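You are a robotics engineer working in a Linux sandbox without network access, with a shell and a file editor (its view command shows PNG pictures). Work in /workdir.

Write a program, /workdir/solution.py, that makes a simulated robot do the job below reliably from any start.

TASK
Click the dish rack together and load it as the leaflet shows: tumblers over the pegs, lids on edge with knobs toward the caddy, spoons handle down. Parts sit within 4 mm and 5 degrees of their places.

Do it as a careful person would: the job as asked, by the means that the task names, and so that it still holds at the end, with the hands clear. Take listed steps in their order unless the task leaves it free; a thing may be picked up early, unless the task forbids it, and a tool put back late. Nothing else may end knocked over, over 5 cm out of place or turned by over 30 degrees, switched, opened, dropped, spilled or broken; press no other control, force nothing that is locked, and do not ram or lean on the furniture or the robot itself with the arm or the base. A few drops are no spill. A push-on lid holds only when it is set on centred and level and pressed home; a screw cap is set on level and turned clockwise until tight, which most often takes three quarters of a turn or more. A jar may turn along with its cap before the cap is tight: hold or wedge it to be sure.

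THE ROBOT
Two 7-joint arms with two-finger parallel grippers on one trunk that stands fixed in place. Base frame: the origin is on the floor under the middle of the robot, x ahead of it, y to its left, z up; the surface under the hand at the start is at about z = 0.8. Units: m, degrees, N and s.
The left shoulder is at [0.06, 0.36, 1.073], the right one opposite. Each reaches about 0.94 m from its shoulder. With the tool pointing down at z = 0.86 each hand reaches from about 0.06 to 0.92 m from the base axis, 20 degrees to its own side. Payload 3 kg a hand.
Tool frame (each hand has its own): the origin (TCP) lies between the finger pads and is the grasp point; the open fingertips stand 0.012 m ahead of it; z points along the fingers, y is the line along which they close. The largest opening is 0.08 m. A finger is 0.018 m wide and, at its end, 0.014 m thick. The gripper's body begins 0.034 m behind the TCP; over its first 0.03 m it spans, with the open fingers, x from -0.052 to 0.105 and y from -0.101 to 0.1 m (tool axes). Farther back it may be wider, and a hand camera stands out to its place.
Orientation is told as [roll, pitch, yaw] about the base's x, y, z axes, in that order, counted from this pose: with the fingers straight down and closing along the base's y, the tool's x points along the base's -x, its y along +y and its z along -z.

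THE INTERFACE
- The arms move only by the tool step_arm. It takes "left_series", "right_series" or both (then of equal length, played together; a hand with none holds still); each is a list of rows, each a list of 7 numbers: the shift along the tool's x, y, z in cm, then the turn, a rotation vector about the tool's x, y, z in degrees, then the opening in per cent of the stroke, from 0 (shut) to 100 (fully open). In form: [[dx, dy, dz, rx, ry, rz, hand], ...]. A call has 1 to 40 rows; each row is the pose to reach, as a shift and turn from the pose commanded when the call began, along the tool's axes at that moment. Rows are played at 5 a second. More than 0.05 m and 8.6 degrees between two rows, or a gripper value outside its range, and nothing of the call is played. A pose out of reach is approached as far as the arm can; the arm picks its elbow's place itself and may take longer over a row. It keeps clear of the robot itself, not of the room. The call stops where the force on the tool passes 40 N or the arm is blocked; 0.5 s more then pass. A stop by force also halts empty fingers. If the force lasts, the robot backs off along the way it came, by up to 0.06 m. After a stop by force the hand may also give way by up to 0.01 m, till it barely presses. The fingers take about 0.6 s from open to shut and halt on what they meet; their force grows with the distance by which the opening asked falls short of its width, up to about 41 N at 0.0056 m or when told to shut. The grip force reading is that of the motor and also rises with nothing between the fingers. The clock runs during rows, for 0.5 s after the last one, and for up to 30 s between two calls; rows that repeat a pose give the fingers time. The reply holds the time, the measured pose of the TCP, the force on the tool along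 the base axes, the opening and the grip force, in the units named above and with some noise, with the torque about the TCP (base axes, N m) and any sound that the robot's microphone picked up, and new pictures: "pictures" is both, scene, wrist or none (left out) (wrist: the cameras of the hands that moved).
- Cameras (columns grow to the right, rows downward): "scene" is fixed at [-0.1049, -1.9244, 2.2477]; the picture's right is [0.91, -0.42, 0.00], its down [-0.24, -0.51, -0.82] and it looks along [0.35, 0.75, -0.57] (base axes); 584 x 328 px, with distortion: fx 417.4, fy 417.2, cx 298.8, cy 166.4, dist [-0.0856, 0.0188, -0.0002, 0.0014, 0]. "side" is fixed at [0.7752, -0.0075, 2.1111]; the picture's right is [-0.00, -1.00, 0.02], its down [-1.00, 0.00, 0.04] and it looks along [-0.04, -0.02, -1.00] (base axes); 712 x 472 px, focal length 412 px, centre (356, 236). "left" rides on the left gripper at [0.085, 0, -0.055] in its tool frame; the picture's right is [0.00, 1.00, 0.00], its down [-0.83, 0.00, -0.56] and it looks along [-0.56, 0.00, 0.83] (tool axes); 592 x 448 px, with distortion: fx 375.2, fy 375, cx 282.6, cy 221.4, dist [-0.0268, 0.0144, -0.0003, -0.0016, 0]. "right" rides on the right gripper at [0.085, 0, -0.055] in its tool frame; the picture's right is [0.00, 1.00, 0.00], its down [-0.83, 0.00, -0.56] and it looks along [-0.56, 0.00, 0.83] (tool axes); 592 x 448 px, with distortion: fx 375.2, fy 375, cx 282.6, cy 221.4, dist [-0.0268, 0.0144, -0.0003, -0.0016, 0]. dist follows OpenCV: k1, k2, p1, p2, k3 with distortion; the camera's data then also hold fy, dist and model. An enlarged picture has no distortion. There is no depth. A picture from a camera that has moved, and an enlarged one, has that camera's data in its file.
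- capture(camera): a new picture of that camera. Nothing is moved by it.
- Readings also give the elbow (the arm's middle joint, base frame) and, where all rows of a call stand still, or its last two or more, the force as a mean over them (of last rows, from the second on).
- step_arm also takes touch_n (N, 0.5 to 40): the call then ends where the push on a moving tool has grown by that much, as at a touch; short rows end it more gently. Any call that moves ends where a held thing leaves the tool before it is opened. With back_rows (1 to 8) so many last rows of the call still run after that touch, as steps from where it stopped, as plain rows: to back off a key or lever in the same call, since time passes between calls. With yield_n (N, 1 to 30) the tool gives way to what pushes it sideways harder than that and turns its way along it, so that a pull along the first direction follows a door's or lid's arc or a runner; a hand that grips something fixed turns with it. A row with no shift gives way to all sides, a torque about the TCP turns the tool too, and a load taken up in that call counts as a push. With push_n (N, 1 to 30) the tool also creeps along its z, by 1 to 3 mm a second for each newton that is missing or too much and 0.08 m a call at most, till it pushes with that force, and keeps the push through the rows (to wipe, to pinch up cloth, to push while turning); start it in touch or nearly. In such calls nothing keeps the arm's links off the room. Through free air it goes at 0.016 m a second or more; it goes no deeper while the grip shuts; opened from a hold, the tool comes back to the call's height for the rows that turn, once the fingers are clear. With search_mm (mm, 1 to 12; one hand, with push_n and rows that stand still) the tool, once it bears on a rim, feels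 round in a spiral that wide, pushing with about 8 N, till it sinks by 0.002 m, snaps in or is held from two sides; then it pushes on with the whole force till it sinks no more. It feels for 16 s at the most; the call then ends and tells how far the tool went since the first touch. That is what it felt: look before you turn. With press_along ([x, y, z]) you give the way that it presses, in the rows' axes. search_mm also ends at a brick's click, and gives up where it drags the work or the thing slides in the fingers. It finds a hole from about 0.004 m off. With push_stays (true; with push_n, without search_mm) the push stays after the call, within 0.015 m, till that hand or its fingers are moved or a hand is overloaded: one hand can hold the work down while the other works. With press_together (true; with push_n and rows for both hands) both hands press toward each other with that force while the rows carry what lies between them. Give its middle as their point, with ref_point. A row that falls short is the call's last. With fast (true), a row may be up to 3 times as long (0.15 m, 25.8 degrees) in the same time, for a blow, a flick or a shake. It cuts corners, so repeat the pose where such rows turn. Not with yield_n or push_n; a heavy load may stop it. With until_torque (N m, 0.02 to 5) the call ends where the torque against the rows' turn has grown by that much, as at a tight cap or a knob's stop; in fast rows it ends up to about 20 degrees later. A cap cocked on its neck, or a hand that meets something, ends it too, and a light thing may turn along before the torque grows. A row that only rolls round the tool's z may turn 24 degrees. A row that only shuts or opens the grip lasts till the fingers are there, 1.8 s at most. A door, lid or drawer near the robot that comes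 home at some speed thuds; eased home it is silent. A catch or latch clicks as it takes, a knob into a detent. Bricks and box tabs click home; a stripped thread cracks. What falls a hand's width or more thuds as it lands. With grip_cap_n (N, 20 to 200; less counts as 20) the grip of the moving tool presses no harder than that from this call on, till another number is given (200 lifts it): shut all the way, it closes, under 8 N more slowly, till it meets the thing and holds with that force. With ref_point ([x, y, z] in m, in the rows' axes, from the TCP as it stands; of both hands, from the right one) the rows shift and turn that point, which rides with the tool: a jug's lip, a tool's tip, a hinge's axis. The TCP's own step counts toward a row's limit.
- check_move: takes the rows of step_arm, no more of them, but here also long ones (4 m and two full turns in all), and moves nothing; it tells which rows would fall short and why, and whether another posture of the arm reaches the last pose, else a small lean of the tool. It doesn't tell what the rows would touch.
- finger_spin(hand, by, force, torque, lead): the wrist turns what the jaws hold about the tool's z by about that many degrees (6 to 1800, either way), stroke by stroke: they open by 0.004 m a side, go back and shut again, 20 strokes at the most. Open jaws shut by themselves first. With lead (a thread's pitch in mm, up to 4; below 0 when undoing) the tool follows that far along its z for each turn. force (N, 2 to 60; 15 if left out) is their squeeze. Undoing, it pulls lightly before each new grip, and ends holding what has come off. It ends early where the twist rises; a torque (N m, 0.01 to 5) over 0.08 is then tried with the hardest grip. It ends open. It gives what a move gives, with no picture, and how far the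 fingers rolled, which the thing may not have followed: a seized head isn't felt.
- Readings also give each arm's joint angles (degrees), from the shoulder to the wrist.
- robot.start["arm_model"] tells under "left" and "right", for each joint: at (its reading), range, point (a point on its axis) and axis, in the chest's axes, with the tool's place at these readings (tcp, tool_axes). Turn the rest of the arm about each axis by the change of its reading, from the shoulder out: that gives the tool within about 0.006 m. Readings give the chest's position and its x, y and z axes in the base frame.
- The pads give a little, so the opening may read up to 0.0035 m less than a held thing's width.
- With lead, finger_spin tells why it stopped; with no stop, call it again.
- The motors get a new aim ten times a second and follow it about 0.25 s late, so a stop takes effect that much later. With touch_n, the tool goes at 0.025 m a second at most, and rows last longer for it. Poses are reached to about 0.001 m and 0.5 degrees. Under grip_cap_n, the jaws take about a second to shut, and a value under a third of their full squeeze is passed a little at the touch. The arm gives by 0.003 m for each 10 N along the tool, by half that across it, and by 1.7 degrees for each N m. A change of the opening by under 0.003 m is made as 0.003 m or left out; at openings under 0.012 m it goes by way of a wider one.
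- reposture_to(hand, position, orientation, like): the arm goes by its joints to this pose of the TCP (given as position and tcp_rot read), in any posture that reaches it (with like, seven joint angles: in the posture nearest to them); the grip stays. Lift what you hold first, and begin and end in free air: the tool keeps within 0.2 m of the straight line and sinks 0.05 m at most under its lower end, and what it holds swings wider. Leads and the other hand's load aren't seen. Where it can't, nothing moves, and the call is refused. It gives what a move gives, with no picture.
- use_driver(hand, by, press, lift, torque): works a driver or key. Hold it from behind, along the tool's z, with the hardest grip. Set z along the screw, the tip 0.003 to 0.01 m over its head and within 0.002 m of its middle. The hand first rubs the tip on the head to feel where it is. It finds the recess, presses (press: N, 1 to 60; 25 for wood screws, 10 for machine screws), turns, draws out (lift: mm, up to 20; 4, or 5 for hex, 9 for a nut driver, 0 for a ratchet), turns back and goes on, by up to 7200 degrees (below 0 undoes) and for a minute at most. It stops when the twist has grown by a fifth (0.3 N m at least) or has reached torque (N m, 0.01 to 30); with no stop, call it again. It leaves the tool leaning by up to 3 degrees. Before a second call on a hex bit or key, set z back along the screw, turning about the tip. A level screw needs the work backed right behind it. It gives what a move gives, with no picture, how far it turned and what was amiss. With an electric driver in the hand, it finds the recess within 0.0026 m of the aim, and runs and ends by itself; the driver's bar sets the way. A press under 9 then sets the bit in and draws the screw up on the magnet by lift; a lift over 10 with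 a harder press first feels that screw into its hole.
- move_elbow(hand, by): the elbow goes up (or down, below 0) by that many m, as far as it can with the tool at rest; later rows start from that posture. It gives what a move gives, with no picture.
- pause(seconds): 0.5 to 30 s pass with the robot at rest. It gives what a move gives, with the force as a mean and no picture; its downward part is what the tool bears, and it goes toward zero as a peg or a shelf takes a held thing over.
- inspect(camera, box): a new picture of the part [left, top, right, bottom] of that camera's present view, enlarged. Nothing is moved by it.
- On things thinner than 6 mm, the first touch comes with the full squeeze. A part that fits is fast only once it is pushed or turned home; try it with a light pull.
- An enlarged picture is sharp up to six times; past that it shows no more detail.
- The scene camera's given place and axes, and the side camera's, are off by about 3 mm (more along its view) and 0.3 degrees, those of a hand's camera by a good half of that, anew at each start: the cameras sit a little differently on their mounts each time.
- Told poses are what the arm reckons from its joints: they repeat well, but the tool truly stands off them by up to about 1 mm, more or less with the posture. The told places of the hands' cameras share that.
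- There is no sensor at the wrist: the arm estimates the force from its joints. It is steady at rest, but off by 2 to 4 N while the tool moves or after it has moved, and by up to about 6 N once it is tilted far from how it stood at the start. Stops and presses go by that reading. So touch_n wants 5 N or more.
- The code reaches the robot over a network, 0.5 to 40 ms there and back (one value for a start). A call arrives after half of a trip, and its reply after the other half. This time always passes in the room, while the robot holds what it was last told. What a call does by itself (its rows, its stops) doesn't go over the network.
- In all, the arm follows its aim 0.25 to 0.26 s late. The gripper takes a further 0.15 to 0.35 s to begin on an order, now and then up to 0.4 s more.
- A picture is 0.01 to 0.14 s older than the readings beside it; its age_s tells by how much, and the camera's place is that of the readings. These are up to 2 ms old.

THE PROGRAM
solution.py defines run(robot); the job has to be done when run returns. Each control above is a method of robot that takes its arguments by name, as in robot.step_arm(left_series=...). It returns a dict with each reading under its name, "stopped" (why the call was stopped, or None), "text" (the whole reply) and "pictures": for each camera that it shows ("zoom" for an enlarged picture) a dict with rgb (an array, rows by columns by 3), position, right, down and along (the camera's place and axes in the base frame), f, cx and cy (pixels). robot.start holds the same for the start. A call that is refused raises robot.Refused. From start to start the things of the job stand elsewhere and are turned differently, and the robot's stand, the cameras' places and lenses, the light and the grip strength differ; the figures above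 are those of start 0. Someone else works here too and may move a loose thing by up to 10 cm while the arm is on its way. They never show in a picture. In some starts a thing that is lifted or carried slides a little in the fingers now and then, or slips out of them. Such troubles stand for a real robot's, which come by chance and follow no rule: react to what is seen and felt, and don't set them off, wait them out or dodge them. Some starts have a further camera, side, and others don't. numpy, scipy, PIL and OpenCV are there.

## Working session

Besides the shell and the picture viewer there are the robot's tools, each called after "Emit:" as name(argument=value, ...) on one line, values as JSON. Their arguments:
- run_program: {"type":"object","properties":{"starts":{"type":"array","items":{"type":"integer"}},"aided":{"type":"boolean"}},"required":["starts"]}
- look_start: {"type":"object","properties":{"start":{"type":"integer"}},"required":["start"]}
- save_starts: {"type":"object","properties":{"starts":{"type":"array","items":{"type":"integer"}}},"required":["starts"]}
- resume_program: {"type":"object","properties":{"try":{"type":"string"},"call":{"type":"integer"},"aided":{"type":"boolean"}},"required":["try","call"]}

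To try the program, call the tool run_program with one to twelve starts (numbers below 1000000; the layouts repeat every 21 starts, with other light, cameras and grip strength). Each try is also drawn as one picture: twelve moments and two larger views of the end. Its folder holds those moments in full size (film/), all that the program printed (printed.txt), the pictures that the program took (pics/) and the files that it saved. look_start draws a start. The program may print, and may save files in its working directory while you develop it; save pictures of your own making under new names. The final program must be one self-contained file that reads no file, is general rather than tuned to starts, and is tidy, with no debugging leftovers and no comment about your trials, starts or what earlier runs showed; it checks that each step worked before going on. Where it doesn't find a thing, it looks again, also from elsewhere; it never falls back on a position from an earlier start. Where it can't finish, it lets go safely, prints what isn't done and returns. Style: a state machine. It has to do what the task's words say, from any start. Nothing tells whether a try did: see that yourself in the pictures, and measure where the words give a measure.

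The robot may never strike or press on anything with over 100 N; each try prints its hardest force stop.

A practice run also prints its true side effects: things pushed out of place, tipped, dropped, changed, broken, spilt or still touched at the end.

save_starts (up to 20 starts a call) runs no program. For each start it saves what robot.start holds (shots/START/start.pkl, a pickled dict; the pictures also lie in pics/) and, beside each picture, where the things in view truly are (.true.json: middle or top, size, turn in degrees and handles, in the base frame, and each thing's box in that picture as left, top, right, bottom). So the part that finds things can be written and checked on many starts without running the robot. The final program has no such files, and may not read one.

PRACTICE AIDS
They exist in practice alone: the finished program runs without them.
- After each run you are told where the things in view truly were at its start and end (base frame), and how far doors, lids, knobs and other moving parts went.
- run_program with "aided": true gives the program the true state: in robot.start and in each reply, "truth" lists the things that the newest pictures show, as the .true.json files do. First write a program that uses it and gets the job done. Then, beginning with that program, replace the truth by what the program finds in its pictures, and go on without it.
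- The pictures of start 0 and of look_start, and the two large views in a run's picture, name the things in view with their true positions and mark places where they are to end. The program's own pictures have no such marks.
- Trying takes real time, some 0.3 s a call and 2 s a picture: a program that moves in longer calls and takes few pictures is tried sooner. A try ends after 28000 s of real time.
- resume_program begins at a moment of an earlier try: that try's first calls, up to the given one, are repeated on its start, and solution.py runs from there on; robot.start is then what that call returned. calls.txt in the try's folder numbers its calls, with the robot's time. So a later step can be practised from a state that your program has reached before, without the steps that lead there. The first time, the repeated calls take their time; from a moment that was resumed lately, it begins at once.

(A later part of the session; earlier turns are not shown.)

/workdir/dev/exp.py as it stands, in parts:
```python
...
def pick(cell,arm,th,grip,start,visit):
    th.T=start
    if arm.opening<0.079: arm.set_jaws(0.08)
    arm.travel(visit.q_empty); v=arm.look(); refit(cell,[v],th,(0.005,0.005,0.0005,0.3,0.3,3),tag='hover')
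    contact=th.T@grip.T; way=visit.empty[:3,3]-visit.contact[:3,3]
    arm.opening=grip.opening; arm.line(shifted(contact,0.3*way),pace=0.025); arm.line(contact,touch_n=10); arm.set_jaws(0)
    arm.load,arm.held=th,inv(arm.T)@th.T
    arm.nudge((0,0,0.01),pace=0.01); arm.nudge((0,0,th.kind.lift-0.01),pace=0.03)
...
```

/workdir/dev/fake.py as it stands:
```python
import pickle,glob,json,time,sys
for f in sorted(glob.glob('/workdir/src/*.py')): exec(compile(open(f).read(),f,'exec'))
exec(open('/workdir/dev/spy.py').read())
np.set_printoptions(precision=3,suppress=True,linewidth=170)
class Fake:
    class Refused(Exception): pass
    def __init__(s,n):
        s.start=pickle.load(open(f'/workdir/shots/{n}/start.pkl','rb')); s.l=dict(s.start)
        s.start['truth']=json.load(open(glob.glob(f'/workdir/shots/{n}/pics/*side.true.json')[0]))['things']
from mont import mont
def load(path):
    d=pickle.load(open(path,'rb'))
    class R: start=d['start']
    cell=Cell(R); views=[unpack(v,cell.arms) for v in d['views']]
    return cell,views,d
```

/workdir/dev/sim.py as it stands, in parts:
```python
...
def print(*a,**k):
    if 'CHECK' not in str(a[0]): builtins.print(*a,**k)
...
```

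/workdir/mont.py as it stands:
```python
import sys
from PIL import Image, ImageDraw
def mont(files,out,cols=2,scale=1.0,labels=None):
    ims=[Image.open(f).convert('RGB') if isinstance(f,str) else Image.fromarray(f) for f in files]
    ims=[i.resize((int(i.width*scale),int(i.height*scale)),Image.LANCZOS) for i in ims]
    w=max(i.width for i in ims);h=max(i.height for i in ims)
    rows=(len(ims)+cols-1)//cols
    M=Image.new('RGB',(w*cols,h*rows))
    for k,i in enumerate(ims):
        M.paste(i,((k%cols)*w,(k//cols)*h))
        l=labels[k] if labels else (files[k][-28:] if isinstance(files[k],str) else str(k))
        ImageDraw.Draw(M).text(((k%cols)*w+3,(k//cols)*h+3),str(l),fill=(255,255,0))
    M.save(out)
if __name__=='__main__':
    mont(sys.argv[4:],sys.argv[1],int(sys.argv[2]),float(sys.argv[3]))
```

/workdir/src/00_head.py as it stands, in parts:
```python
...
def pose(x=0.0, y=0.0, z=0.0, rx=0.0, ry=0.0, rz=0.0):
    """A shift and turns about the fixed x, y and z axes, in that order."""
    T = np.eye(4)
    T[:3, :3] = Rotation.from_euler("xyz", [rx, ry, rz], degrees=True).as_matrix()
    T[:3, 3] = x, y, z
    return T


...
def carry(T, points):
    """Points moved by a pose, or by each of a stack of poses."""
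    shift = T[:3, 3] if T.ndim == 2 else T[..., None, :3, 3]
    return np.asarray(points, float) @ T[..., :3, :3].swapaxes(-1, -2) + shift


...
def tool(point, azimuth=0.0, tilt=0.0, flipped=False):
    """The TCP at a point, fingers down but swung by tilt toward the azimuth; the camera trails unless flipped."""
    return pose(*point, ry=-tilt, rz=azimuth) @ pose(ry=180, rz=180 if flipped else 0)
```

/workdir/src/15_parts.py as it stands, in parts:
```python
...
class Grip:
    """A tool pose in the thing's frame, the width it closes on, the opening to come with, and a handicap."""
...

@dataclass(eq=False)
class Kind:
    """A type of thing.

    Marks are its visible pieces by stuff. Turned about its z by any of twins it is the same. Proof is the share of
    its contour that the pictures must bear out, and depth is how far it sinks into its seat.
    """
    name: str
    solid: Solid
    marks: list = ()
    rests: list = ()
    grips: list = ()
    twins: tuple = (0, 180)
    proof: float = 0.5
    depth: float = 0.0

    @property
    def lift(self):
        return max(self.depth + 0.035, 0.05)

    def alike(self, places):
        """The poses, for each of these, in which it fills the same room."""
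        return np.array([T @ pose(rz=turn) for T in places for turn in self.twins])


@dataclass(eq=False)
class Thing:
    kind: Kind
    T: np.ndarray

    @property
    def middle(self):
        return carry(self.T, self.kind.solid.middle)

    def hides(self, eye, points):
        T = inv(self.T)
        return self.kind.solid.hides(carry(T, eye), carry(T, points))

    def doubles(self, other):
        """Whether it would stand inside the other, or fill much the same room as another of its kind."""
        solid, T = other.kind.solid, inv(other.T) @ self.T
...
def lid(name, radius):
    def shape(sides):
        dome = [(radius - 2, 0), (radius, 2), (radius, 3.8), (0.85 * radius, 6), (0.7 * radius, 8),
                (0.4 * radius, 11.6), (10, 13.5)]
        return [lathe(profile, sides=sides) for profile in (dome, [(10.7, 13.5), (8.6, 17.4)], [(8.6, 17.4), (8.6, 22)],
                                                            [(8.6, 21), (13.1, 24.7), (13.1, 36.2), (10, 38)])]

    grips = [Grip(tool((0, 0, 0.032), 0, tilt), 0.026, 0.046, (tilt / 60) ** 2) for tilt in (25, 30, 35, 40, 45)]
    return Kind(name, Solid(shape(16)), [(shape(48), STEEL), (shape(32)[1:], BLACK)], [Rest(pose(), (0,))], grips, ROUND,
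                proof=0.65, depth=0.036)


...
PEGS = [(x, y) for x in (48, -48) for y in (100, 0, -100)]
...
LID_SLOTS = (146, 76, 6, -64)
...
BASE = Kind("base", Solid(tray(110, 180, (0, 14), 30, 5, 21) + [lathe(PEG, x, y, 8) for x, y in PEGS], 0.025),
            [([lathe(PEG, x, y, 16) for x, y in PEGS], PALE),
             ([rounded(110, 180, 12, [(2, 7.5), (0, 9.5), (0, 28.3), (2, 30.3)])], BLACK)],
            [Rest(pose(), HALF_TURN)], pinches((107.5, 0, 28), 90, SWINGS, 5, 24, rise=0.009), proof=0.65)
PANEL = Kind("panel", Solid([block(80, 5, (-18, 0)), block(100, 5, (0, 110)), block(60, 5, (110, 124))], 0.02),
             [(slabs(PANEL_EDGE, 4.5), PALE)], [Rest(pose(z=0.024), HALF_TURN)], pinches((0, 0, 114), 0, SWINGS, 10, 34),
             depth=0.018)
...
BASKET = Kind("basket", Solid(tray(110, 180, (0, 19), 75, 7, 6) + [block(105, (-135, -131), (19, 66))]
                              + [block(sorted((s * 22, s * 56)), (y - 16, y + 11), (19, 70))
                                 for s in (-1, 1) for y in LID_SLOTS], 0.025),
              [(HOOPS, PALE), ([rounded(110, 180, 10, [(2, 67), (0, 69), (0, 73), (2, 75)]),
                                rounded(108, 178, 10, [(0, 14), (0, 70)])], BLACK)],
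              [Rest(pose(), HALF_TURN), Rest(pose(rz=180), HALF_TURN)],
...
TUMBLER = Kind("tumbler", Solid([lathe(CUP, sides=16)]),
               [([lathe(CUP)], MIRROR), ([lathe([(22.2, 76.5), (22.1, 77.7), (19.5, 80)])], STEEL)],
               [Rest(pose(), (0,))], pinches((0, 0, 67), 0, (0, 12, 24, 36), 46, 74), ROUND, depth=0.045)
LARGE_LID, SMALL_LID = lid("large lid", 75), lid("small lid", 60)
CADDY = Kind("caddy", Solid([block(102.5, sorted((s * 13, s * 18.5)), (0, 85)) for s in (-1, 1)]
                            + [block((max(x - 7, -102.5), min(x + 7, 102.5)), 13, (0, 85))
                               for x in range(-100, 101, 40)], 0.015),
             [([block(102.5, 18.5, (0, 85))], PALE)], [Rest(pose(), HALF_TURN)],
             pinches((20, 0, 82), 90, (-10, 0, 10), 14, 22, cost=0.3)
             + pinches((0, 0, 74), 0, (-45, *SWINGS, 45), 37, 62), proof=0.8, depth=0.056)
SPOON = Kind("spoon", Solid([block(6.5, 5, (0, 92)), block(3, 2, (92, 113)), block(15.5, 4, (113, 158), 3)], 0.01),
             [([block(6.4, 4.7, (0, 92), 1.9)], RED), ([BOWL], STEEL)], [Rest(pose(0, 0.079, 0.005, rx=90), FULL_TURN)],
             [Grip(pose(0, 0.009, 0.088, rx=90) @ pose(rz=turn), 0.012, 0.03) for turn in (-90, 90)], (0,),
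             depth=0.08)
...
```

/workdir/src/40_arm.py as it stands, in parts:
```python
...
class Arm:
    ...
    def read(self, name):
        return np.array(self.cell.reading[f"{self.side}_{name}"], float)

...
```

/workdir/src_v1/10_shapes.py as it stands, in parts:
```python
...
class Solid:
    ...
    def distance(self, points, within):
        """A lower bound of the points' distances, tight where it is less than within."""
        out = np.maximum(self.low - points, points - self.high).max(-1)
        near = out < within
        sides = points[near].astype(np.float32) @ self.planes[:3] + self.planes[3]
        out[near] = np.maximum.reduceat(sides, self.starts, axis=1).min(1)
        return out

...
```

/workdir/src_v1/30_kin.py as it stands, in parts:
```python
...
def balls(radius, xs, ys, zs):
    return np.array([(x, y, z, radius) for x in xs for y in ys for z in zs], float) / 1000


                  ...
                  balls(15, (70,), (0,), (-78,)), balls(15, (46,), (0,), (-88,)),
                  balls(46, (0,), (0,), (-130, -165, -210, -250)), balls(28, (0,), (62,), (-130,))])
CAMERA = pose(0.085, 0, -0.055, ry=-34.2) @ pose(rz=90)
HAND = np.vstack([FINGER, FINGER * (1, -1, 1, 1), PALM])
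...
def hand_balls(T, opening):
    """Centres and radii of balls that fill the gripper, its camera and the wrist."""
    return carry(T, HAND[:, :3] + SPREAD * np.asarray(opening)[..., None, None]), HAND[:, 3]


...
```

```bash
cd /workdir && python mont.py v/o7.png 2 0.6 runs/019_start3/o07_lid.jpg runs/019_start3/o08_lidset.jpg; cat runs/019_start3/solution.py | tail -90
```

```text
              ((0.57, -0.15), 0.42, 80, 68, 0), ((0.62, -0.33), 0.36, 0, 80, -90)],
}
FOG = Kind("unseen things", Solid([block((380, 1200), (-900, 640), (0, 160)), block((950, 1200), (-900, -150), (0, 320))], 0.3))
def survey(cell):
    keep=cell.things; cell.things=[Thing(FOG,pose(z=TABLE))]; views=[]
    for arm in cell.arms:
        arm.other.travel(arm.other.home)
        for xy,d,az,el,roll in SURVEY[arm.side]:
            q=arm.viewpoint((*xy,TABLE),[(d,az,el,roll+r,abs(r)/30) for r in (0,-30,30,-60,60)])
            if q is None: print('no viewpoint',xy); continue
            arm.travel(q); views.append(arm.look())
    cell.things=keep
    return views
def twins(kind,T): return np.array([T@pose(rz=a) for a in kind.twins])
def choose(cell,thing,goal,arms,touching=(),lift=None,grips=None,on=()):
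    best=(np.inf,); grips=grips or thing.kind.grips
    for arm in arms:
        starts,ends=twins(thing.kind,thing.T),twins(thing.kind,goal)
        a,va=arm.visits(thing,grips,starts,thing.kind.lift,on); b,vb=arm.visits(thing,grips,ends,lift or thing.kind.lift,touching)
        c=a.min(1)+b.min(1)+[g.cost for g in grips]; g=c.argmin()
        if c[g]<best[0]: i,j=a[g].argmin(),b[g].argmin(); best=(c[g],arm,grips[g],starts[i],va[g,i],ends[j],vb[g,j],g)
    print('CHOOSE',thing.kind.name,round(best[0],2),best[1].side if len(best)>1 else None,best[-1])
    return best[1:7]
def others(cell,th): return [t for t in cell.things if t is not th]
NP=[0]
def refit(cell,views,th,slack,frame=None,tag='',keep=True):
    fr=pose(*carry(th.T,th.kind.solid.middle)) if frame is None else frame
    m=fit(views,MARKS[th.kind],th.T,slack,others(cell,th),fr)
    d=untwist(inv(fr)@m.T@inv(th.T)@fr)
    print(f'   FIT {tag} {th.kind.name} d={np.round(d[:3]*1000,1)} {np.round(np.degrees(d[3:]),1)} sup={m.support:.2f} n={m.points}')
    if keep: th.T=m.T
    return m
def snap(cell,view,name):
    NP[0]+=1; overlay(view,[(t.kind,t.T,others(cell,t)) for t in cell.things if t.kind in MARKS],f'o{NP[0]:02d}_{name}.jpg')
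    _pickle.dump(dict(view=pack(view),things=[(t.kind.name,t.T) for t in cell.things],tool=view.arm.T),open(f'o{NP[0]:02d}_{name}.pkl','wb'))
def pick(cell,arm,th,grip,start,visit):
    th.T=start
    if arm.opening<0.079: arm.set_jaws(0.08)
    arm.travel(visit.q_empty); v=arm.look(); refit(cell,[v],th,(0.005,0.005,0.0005,0.3,0.3,3),tag='hover')
    contact=th.T@grip.T; way=visit.empty[:3,3]-visit.contact[:3,3]
    arm.opening=grip.opening; arm.line(shifted(contact,0.3*way),pace=0.025); arm.line(contact,touch_n=10); arm.set_jaws(0)
    arm.load,arm.held=th,inv(arm.T)@th.T
    arm.nudge((0,0,0.01),pace=0.01); arm.nudge((0,0,th.kind.lift-0.01),pace=0.03)
def inhand(cell,arm,views,slack=(0.004,0.001,0.004,1,5,1),tag='',keep=True):
    m=refit(cell,views,arm.load,slack,arm.T,'inhand '+tag,keep)
    if keep: arm.held=inv(arm.T)@m.T
def watch(cell,arm,target,az,els=(25,35),dist=0.42):
    q=arm.viewpoint(target,[(dist,az+a,el,0,abs(a)/60) for a in (0,-15,15,-30,30) for el in els]); arm.travel(q); return arm.look()
def release(cell,arm,grip,visit):
    arm.load=None; arm.set_jaws(grip.opening); arm.nudge(visit.empty[:3,3]-visit.contact[:3,3],pace=0.025)
def save(cell,name):
    _pickle.dump(dict(things=[(t.kind.name,t.T) for t in cell.things],arms=[(a.mount,a.opening,a.held,cell.things.index(a.load) if a.load else None) for a in cell.arms],start={k:v for k,v in cell.start0.items() if k!='pictures'}),open(name+'.pkl','wb')); print('SAVED',name,'after call',cell.robot.n)
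def restore(robot,path,quiet=False):
    d=_pickle.load(open(path,'rb')); spy=Spy(robot,quiet); spy.start=d['start']; cell=Cell(spy); cell.reading=robot.start; cell.start0=d['start']
    kinds={k.name:k for k in globals().values() if isinstance(k,Kind)}
    cell.things=[Thing(kinds[n],T) for n,T in d['things']]
    for a,(m,o,h,l) in zip(cell.arms,d['arms']): a.mount,a.opening,a.held,a.load=m,o,h,(None if l is None else cell.things[l])
    return cell
def register(cell,view,anchor):
    m=refit(cell,[view],anchor,(0.002,0.002,0.001,0.15,0.15,0.3),tag='reg',keep=False)
    view.told=anchor.T@inv(m.T)@view.told
def press(cell,arm,n=12,dz=0.002):
    total=0
    for k in range(n):
        r=arm.nudge((0,0,-dz),hold=1); total+=dz
        if r['stopped']: total=0
        if 'snap' in r['text'] or r['stopped']: break
    return total
def goto(arm,T):
    q,c=arm.chain.postures(np.array([T])); k=c[0].argmin(); assert np.isfinite(c[0,k]) and arm.gaps(q[0,k])[0]>0.003,(c,arm.gaps(q[0,k])); arm.travel(q[0,k])
def inhand2(cell,arm,views,slack=(0.003,0.001,0.003,1,5,1),tag=''):
    th=arm.load; T0=th.T; ms=[fit(views,MARKS[th.kind],arm.T@pose(ry=a)@inv(arm.T)@T0,slack,others(cell,th),arm.T) for a in (0,-5,5,-10,10)]
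    m=max(ms,key=lambda m:m.support); d=untwist(inv(arm.T)@m.T@inv(T0)@arm.T)
    print(f'   INHAND {tag} d={np.round(d[:3]*1000,1)} {np.round(np.degrees(d[3:]),1)} sup={[round(m.support,2) for m in ms]}')
    th.T=m.T; arm.held=inv(arm.T)@m.T
def run(robot):
    cell=restore(robot,'/workdir/runs/014_start3/c.pkl'); L,R=cell.arms
    of=lambda k:[t for t in cell.things if t.kind is k]
    base,bk=of(BASE)[0],of(BASKET)[0]; cell.robot.quiet=True
    for y,lid,(back,y67) in zip(LID_SLOTS,of(LARGE_LID)+of(SMALL_LID),((0,4),(4,5.3),(0,4),(6,5.3))):
        h=0.0985 if lid.kind is LARGE_LID else 0.0813
        rel=pose(0,(y+y67)/1000+(h-0.067)*math.tan(math.radians(back)),h+0.0005,rx=90-back)
        arm,grip,start,va,end,vb=choose(cell,lid,bk.T@rel,[R],[bk]); rel=inv(bk.T)@end
        pick(cell,arm,lid,grip,start,va); v=arm.look(); inhand2(cell,arm,[v],tag='lifted')
        arm.travel(vb.q_loaded); arm.line(shifted(end@inv(arm.held),(0,-0.004,0.055))); v=arm.look(); inhand2(cell,arm,[v],tag='hover'); m=refit(cell,[v],bk,(0.003,0.003,0.001,0.2,0.2,1),keep=False); snap(cell,v,'lid')
        end=m.T@rel; contact=end@inv(arm.held)
        arm.line(shifted(contact,(0,-0.004,0.05))); arm.line(shifted(contact,(0,-0.002,0.008)),touch_n=7); arm.line(contact,pace=0.005); v=arm.look(); inhand2(cell,arm,[v],tag='in')
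        T=inv(m.T)@lid.T; print('in',T[:3,3].round(4),T[:3,2].round(3),arm.read('force'))
        release(cell,arm,grip,vb); v=arm.look(); snap(cell,v,'lidset')
    R.travel(R.home); truth(cell,'lid'); save(cell,'d')
```

View /workdir/v/o7.png

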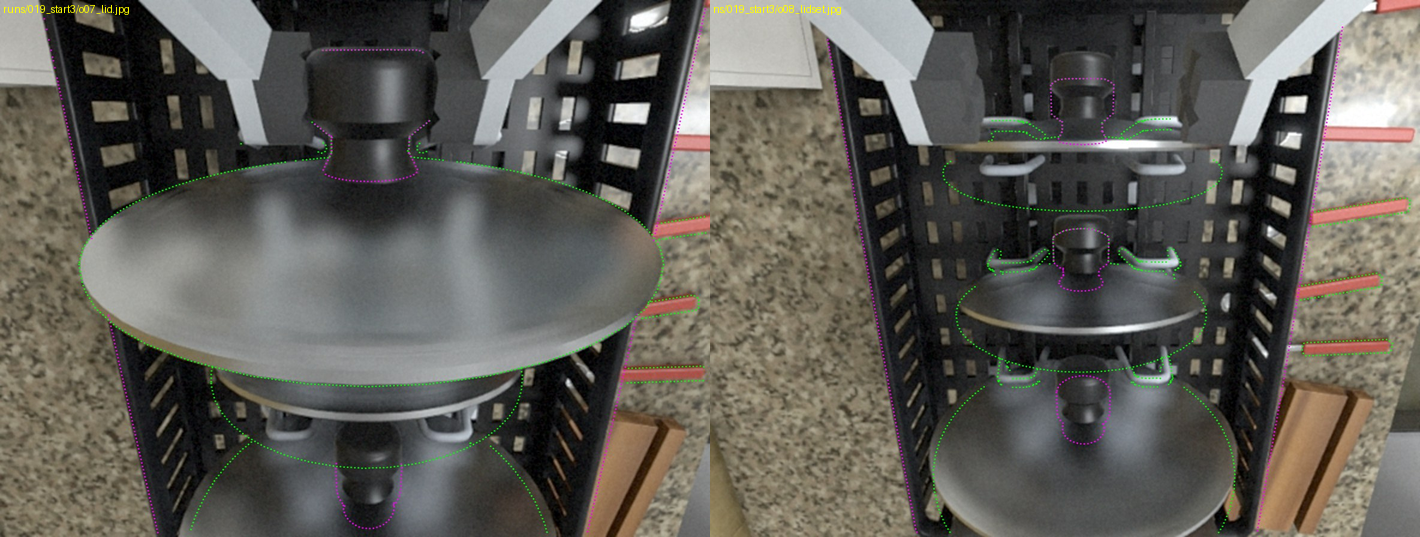

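```bash
cd /workdir && python - <<'E'
exec(open('dev/fake.py').read())
def box_pts():
    return np.array([(x,y,z) for x in (-52,-40,-28) for y in (-16,0,16) for z in np.linspace(-43,-80,8)])/1000
print('run19 pose')
g=tool((0,0,0.032),0,30)
for tw in range(0,360,90):
    T=pose(0,-0.0569,0.0817,rx=84.3)@pose(rz=tw)@g
    c,r=hand_balls(T,0.046); d=BASKET.solid.distance(c,0.1)-r; print(tw,d.min()*1000,HAND[d.argmin()]*1000, BASKET.solid.distance(carry(T,box_pts()),0.1).min()*1000, carry(T,box_pts())[:,2].min())
for gz in (0.032,0.034):
  for back in (4,5,6,7):
    for tilt in (30,35,38,40):
        g=tool((0,0,gz),0,tilt)
        c,r=hand_balls(g,0.046); pick=(c[:,2]-r); own=(SMALL_LID.solid.distance(c,0.06)-r)
        res=[]
        for tw in range(0,360,15):
            T=pose(0,-0.064,0.0213,rx=90-back)@pose(y=0.06)@pose(rz=tw)@g
            c,r=hand_balls(T,0.046); d=BASKET.solid.distance(c,0.1)-r; res.append((d.min(),tw,HAND[d.argmin()]*1000,BASKET.solid.distance(carry(T,box_pts()),0.1).min()))
        b=max(res,key=lambda x:x[0])
        print(gz,back,tilt,'pick %.1f'%(pick.min()*1000),'own %.1f'%(own.min()*1000),'place %.1f box %.1f'%(b[0]*1000,b[3]*1000),b[1],b[2])
E
```

```text
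run19 pose
0 -29.995474316179752 [  0. -80. -55.  21.] 2.2288933396339417 0.07404639670297447
90 -21.740417797118425 [ 46.   0. -88.  15.] 2.4763718247413635 0.07747637504918023
180 -29.995474316179752 [  0.  80. -55.  21.] 2.2288933396339417 0.07404639670297447
270 2.5451061129570007 [-4.  5.  7.  5.] 5.079887807369232 0.0677421606817356
0.032 4 30 pick 18.9 own 7.8 place 0.2 box 1.1 270 [-40.  -6. -68.  13.]
0.032 4 35 pick 10.1 own 7.9 place 1.3 box 5.0 270 [-40.  -6. -55.  13.]
0.032 4 38 pick 4.2 own 8.0 place 2.5 box 7.7 270 [-40.  -6. -55.  13.]
0.032 4 40 pick 0.2 own 8.0 place 4.5 box 8.2 270 [-4.  5.  7.  5.]
0.032 5 30 pick 18.9 own 7.8 place 2.1 box 3.1 270 [-40.  -6. -68.  13.]
0.032 5 35 pick 10.1 own 7.9 place 2.5 box 6.9 270 [-40.  -6. -55.  13.]
0.032 5 38 pick 4.2 own 8.0 place 3.3 box 8.7 270 [-4.  5.  7.  5.]
0.032 5 40 pick 0.2 own 8.0 place 3.5 box 10.0 270 [-4.  5.  7.  5.]
0.032 6 30 pick 18.9 own 7.8 place 2.0 box 4.9 270 [-4.  5.  7.  5.]
0.032 6 35 pick 10.1 own 7.9 place 1.9 box 8.7 270 [-4.  5.  7.  5.]
0.032 6 38 pick 4.2 own 8.0 place 2.3 box 9.8 270 [-4.  5.  7.  5.]
0.032 6 40 pick 0.2 own 8.0 place 2.6 box 11.7 270 [-4.  5.  7.  5.]
0.032 7 30 pick 18.9 own 7.8 place 2.3 box 6.8 270 [-4.  5.  7.  5.]
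0.032 7 35 pick 10.1 own 7.9 place 2.1 box 10.5 270 [-4.  5.  7.  5.]
0.032 7 38 pick 4.2 own 8.0 place 2.0 box 10.9 270 [-4.  5.  7.  5.]
0.032 7 40 pick 0.2 own 8.0 place 1.9 box 13.5 270 [-4.  5.  7.  5.]
0.034 4 30 pick 20.9 own 9.7 place -0.7 box 1.3 270 [-40.  -6. -55.  13.]
0.034 4 35 pick 12.1 own 9.8 place -0.6 box 5.2 270 [-40.  -6. -55.  13.]
0.034 4 38 pick 6.2 own 9.9 place 2.6 box 5.7 270 [-40.  -6. -55.  13.]
0.034 4 40 pick 2.2 own 9.9 place 5.0 box 8.3 270 [-40.  -6. -55.  13.]
0.034 5 30 pick 20.9 own 9.7 place 0.4 box 3.2 270 [-40.  -6. -55.  13.]
0.034 5 35 pick 12.1 own 9.8 place 0.7 box 6.9 270 [-40.  -6. -55.  13.]
0.034 5 38 pick 6.2 own 9.9 place 4.3 box 7.5 270 [-40.  -6. -55.  13.]
0.034 5 40 pick 2.2 own 9.9 place 5.5 box 10.1 270 [-4.  5.  7.  5.]
0.034 6 30 pick 20.9 own 9.7 place 1.5 box 4.3 270 [-40.  -6. -55.  13.]
0.034 6 35 pick 12.1 own 9.8 place 2.4 box 7.9 270 [-40.  -6. -55.  13.]
0.034 6 38 pick 6.2 own 9.9 place 4.3 box 9.3 270 [-4.  5.  7.  5.]
0.034 6 40 pick 2.2 own 9.9 place 4.6 box 11.5 270 [-4.  5.  7.  5.]
0.034 7 30 pick 20.9 own 9.7 place 2.6 box 5.3 270 [-40.  -6. -55.  13.]
0.034 7 35 pick 12.1 own 9.8 place 2.9 box 9.0 270 [-4.  5.  7.  5.]
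0.034 7 38 pick 6.2 own 9.9 place 3.3 box 11.1 270 [-4.  5.  7.  5.]
0.034 7 40 pick 2.2 own 9.9 place 3.6 box 12.6 270 [-4.  5.  7.  5.]
```

```bash
cd /workdir && cp -r src src_v2 && python - <<'E'
import re
p='src/30_kin.py'; s=open(p).read()
s=s.replace("""balls(46, (0,), (0,), (-130, -165, -210, -250)), balls(28, (0,), (62,), (-130,))])""","""balls(46, (0,), (0,), (-130, -165, -210, -250)), balls(28, (0,), (62,), (-130,)),
                  balls(28, (-15,), (-65,), (-125,))])""")
open(p,'w').write(s)
p='src/15_parts.py'; s=open(p).read()
a=s.index('@dataclass(eq=False)\nclass Seat')
s=s[:a]+'''@dataclass(eq=False)
class Seat:
    """A place in the leaflet: a pose on the thing in another seat.

    Play is how far from it a thing may end, and entry is the pose, counted from it, that the hand aims for.
    """
    name: str
    kind: Kind
    carrier: "Seat" = None
    offset: np.ndarray = None
    entry: np.ndarray = None
    play: tuple = (0.0035, 4.0)
    thing: Thing = None
    attempts: int = 0

    @property
    def T(self):
        return self.carrier.thing.T @ self.offset


def leaflet():
    """The seats in the order in which they are filled. The caddy's bay is at the basket's -y end.

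    A lid goes in leaning back, so that its foot stands well forward and it settles nearly upright.
    """
    home = pose(z=-0.003)
    base = Seat("base", BASE)
    basket = Seat("basket", BASKET, base, pose(z=0.142), home)
    caddy = Seat("caddy", CADDY, basket, pose(0, -0.155, 0.019), home)
    lids = [(LARGE_LID, 0.075, 0.0985)] * 2 + [(SMALL_LID, 0.06, 0.0813)] * 2
    return [base,
            *(Seat(f"end panel {n}", PANEL, base, pose(0, y, 0.032), pose(z=-0.002))
              for n, y in enumerate((0.1695, -0.1695), 1)),
            *(Seat(f"tumbler {n}", TUMBLER, base, pose(x / 1000, y / 1000, 0.014), home, (0.006, 5.0))
              for n, (x, y) in enumerate(PEGS, 1)),
            basket,
            *(Seat(f"lid {n}", kind, basket, pose(0, y / 1000, z, rx=90), pose(y=-radius, rx=-5) @ pose(y=radius),
                   (0.008, 6.0)) for n, (y, (kind, radius, z)) in enumerate(zip(LID_SLOTS, lids), 1)),
            caddy,
            *(Seat(f"spoon {n}", SPOON, caddy, pose(x, 0, 0.005, rz=180), pose(z=0.003), (0.015, 15.0))
              for n, x in enumerate((0.08, 0.04, 0.0, -0.04, -0.08), 1))]
'''
s=s.replace("for tilt in (25, 30, 35, 40, 45)]","for tilt in (26, 30, 34, 38)]").replace("Grip(tool((0, 0, 0.032), 0, tilt), 0.026, 0.046, (tilt / 60) ** 2)","Grip(tool((0, 0, 0.0325), 0, tilt), 0.026, 0.046, ((tilt - 34) / 10) ** 2)")
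open(p,'w').write(s)
E
grep -n "snap\|left the\|slip" runs/*/printed.txt | cut -c1-220 | head -20; df -h /workdir | tail -1
```

```text
runs/009_start3/printed.txt:43:t=46.6 right p=[0.7456, -0.2843, 0.9484] r=[0.0, -0.3, 0.1] F=[-10.8, -1.5, 35.2] T=[-0.11, 0.26, 0.07] w=0.0096 gf=34.3 q=[7.3, 31.8, -1.3, 91.9, 0.8, 56.1, 5.7] err [-0.3  0.3  8.4] 0.3 [
runs/011_start3/printed.txt:21:#61 t=78.1 r step p=[0.7452, -0.2851, 0.9454] r=[0.1, -0.4, -0.6] F=[-7.2, 1.4, 13.3] w=0.0101 heard: snap
runs/012_start3/printed.txt:20:#61 t=77.9 r step p=[0.7437, -0.2844, 0.9453] r=[-0.2, -0.1, -0.3] F=[-8.4, 0.4, 22.5] w=0.0101 heard: snap
runs/012_start3/printed.txt:41:#89 t=110.5 l step p=[0.7453, 0.0518, 0.946] r=[0.2, 15.0, 179.8] F=[-4.3, 1.7, 20.9] w=0.0101 heard: snap
/dev/vda        252G  2.8G   79G   4% /
```

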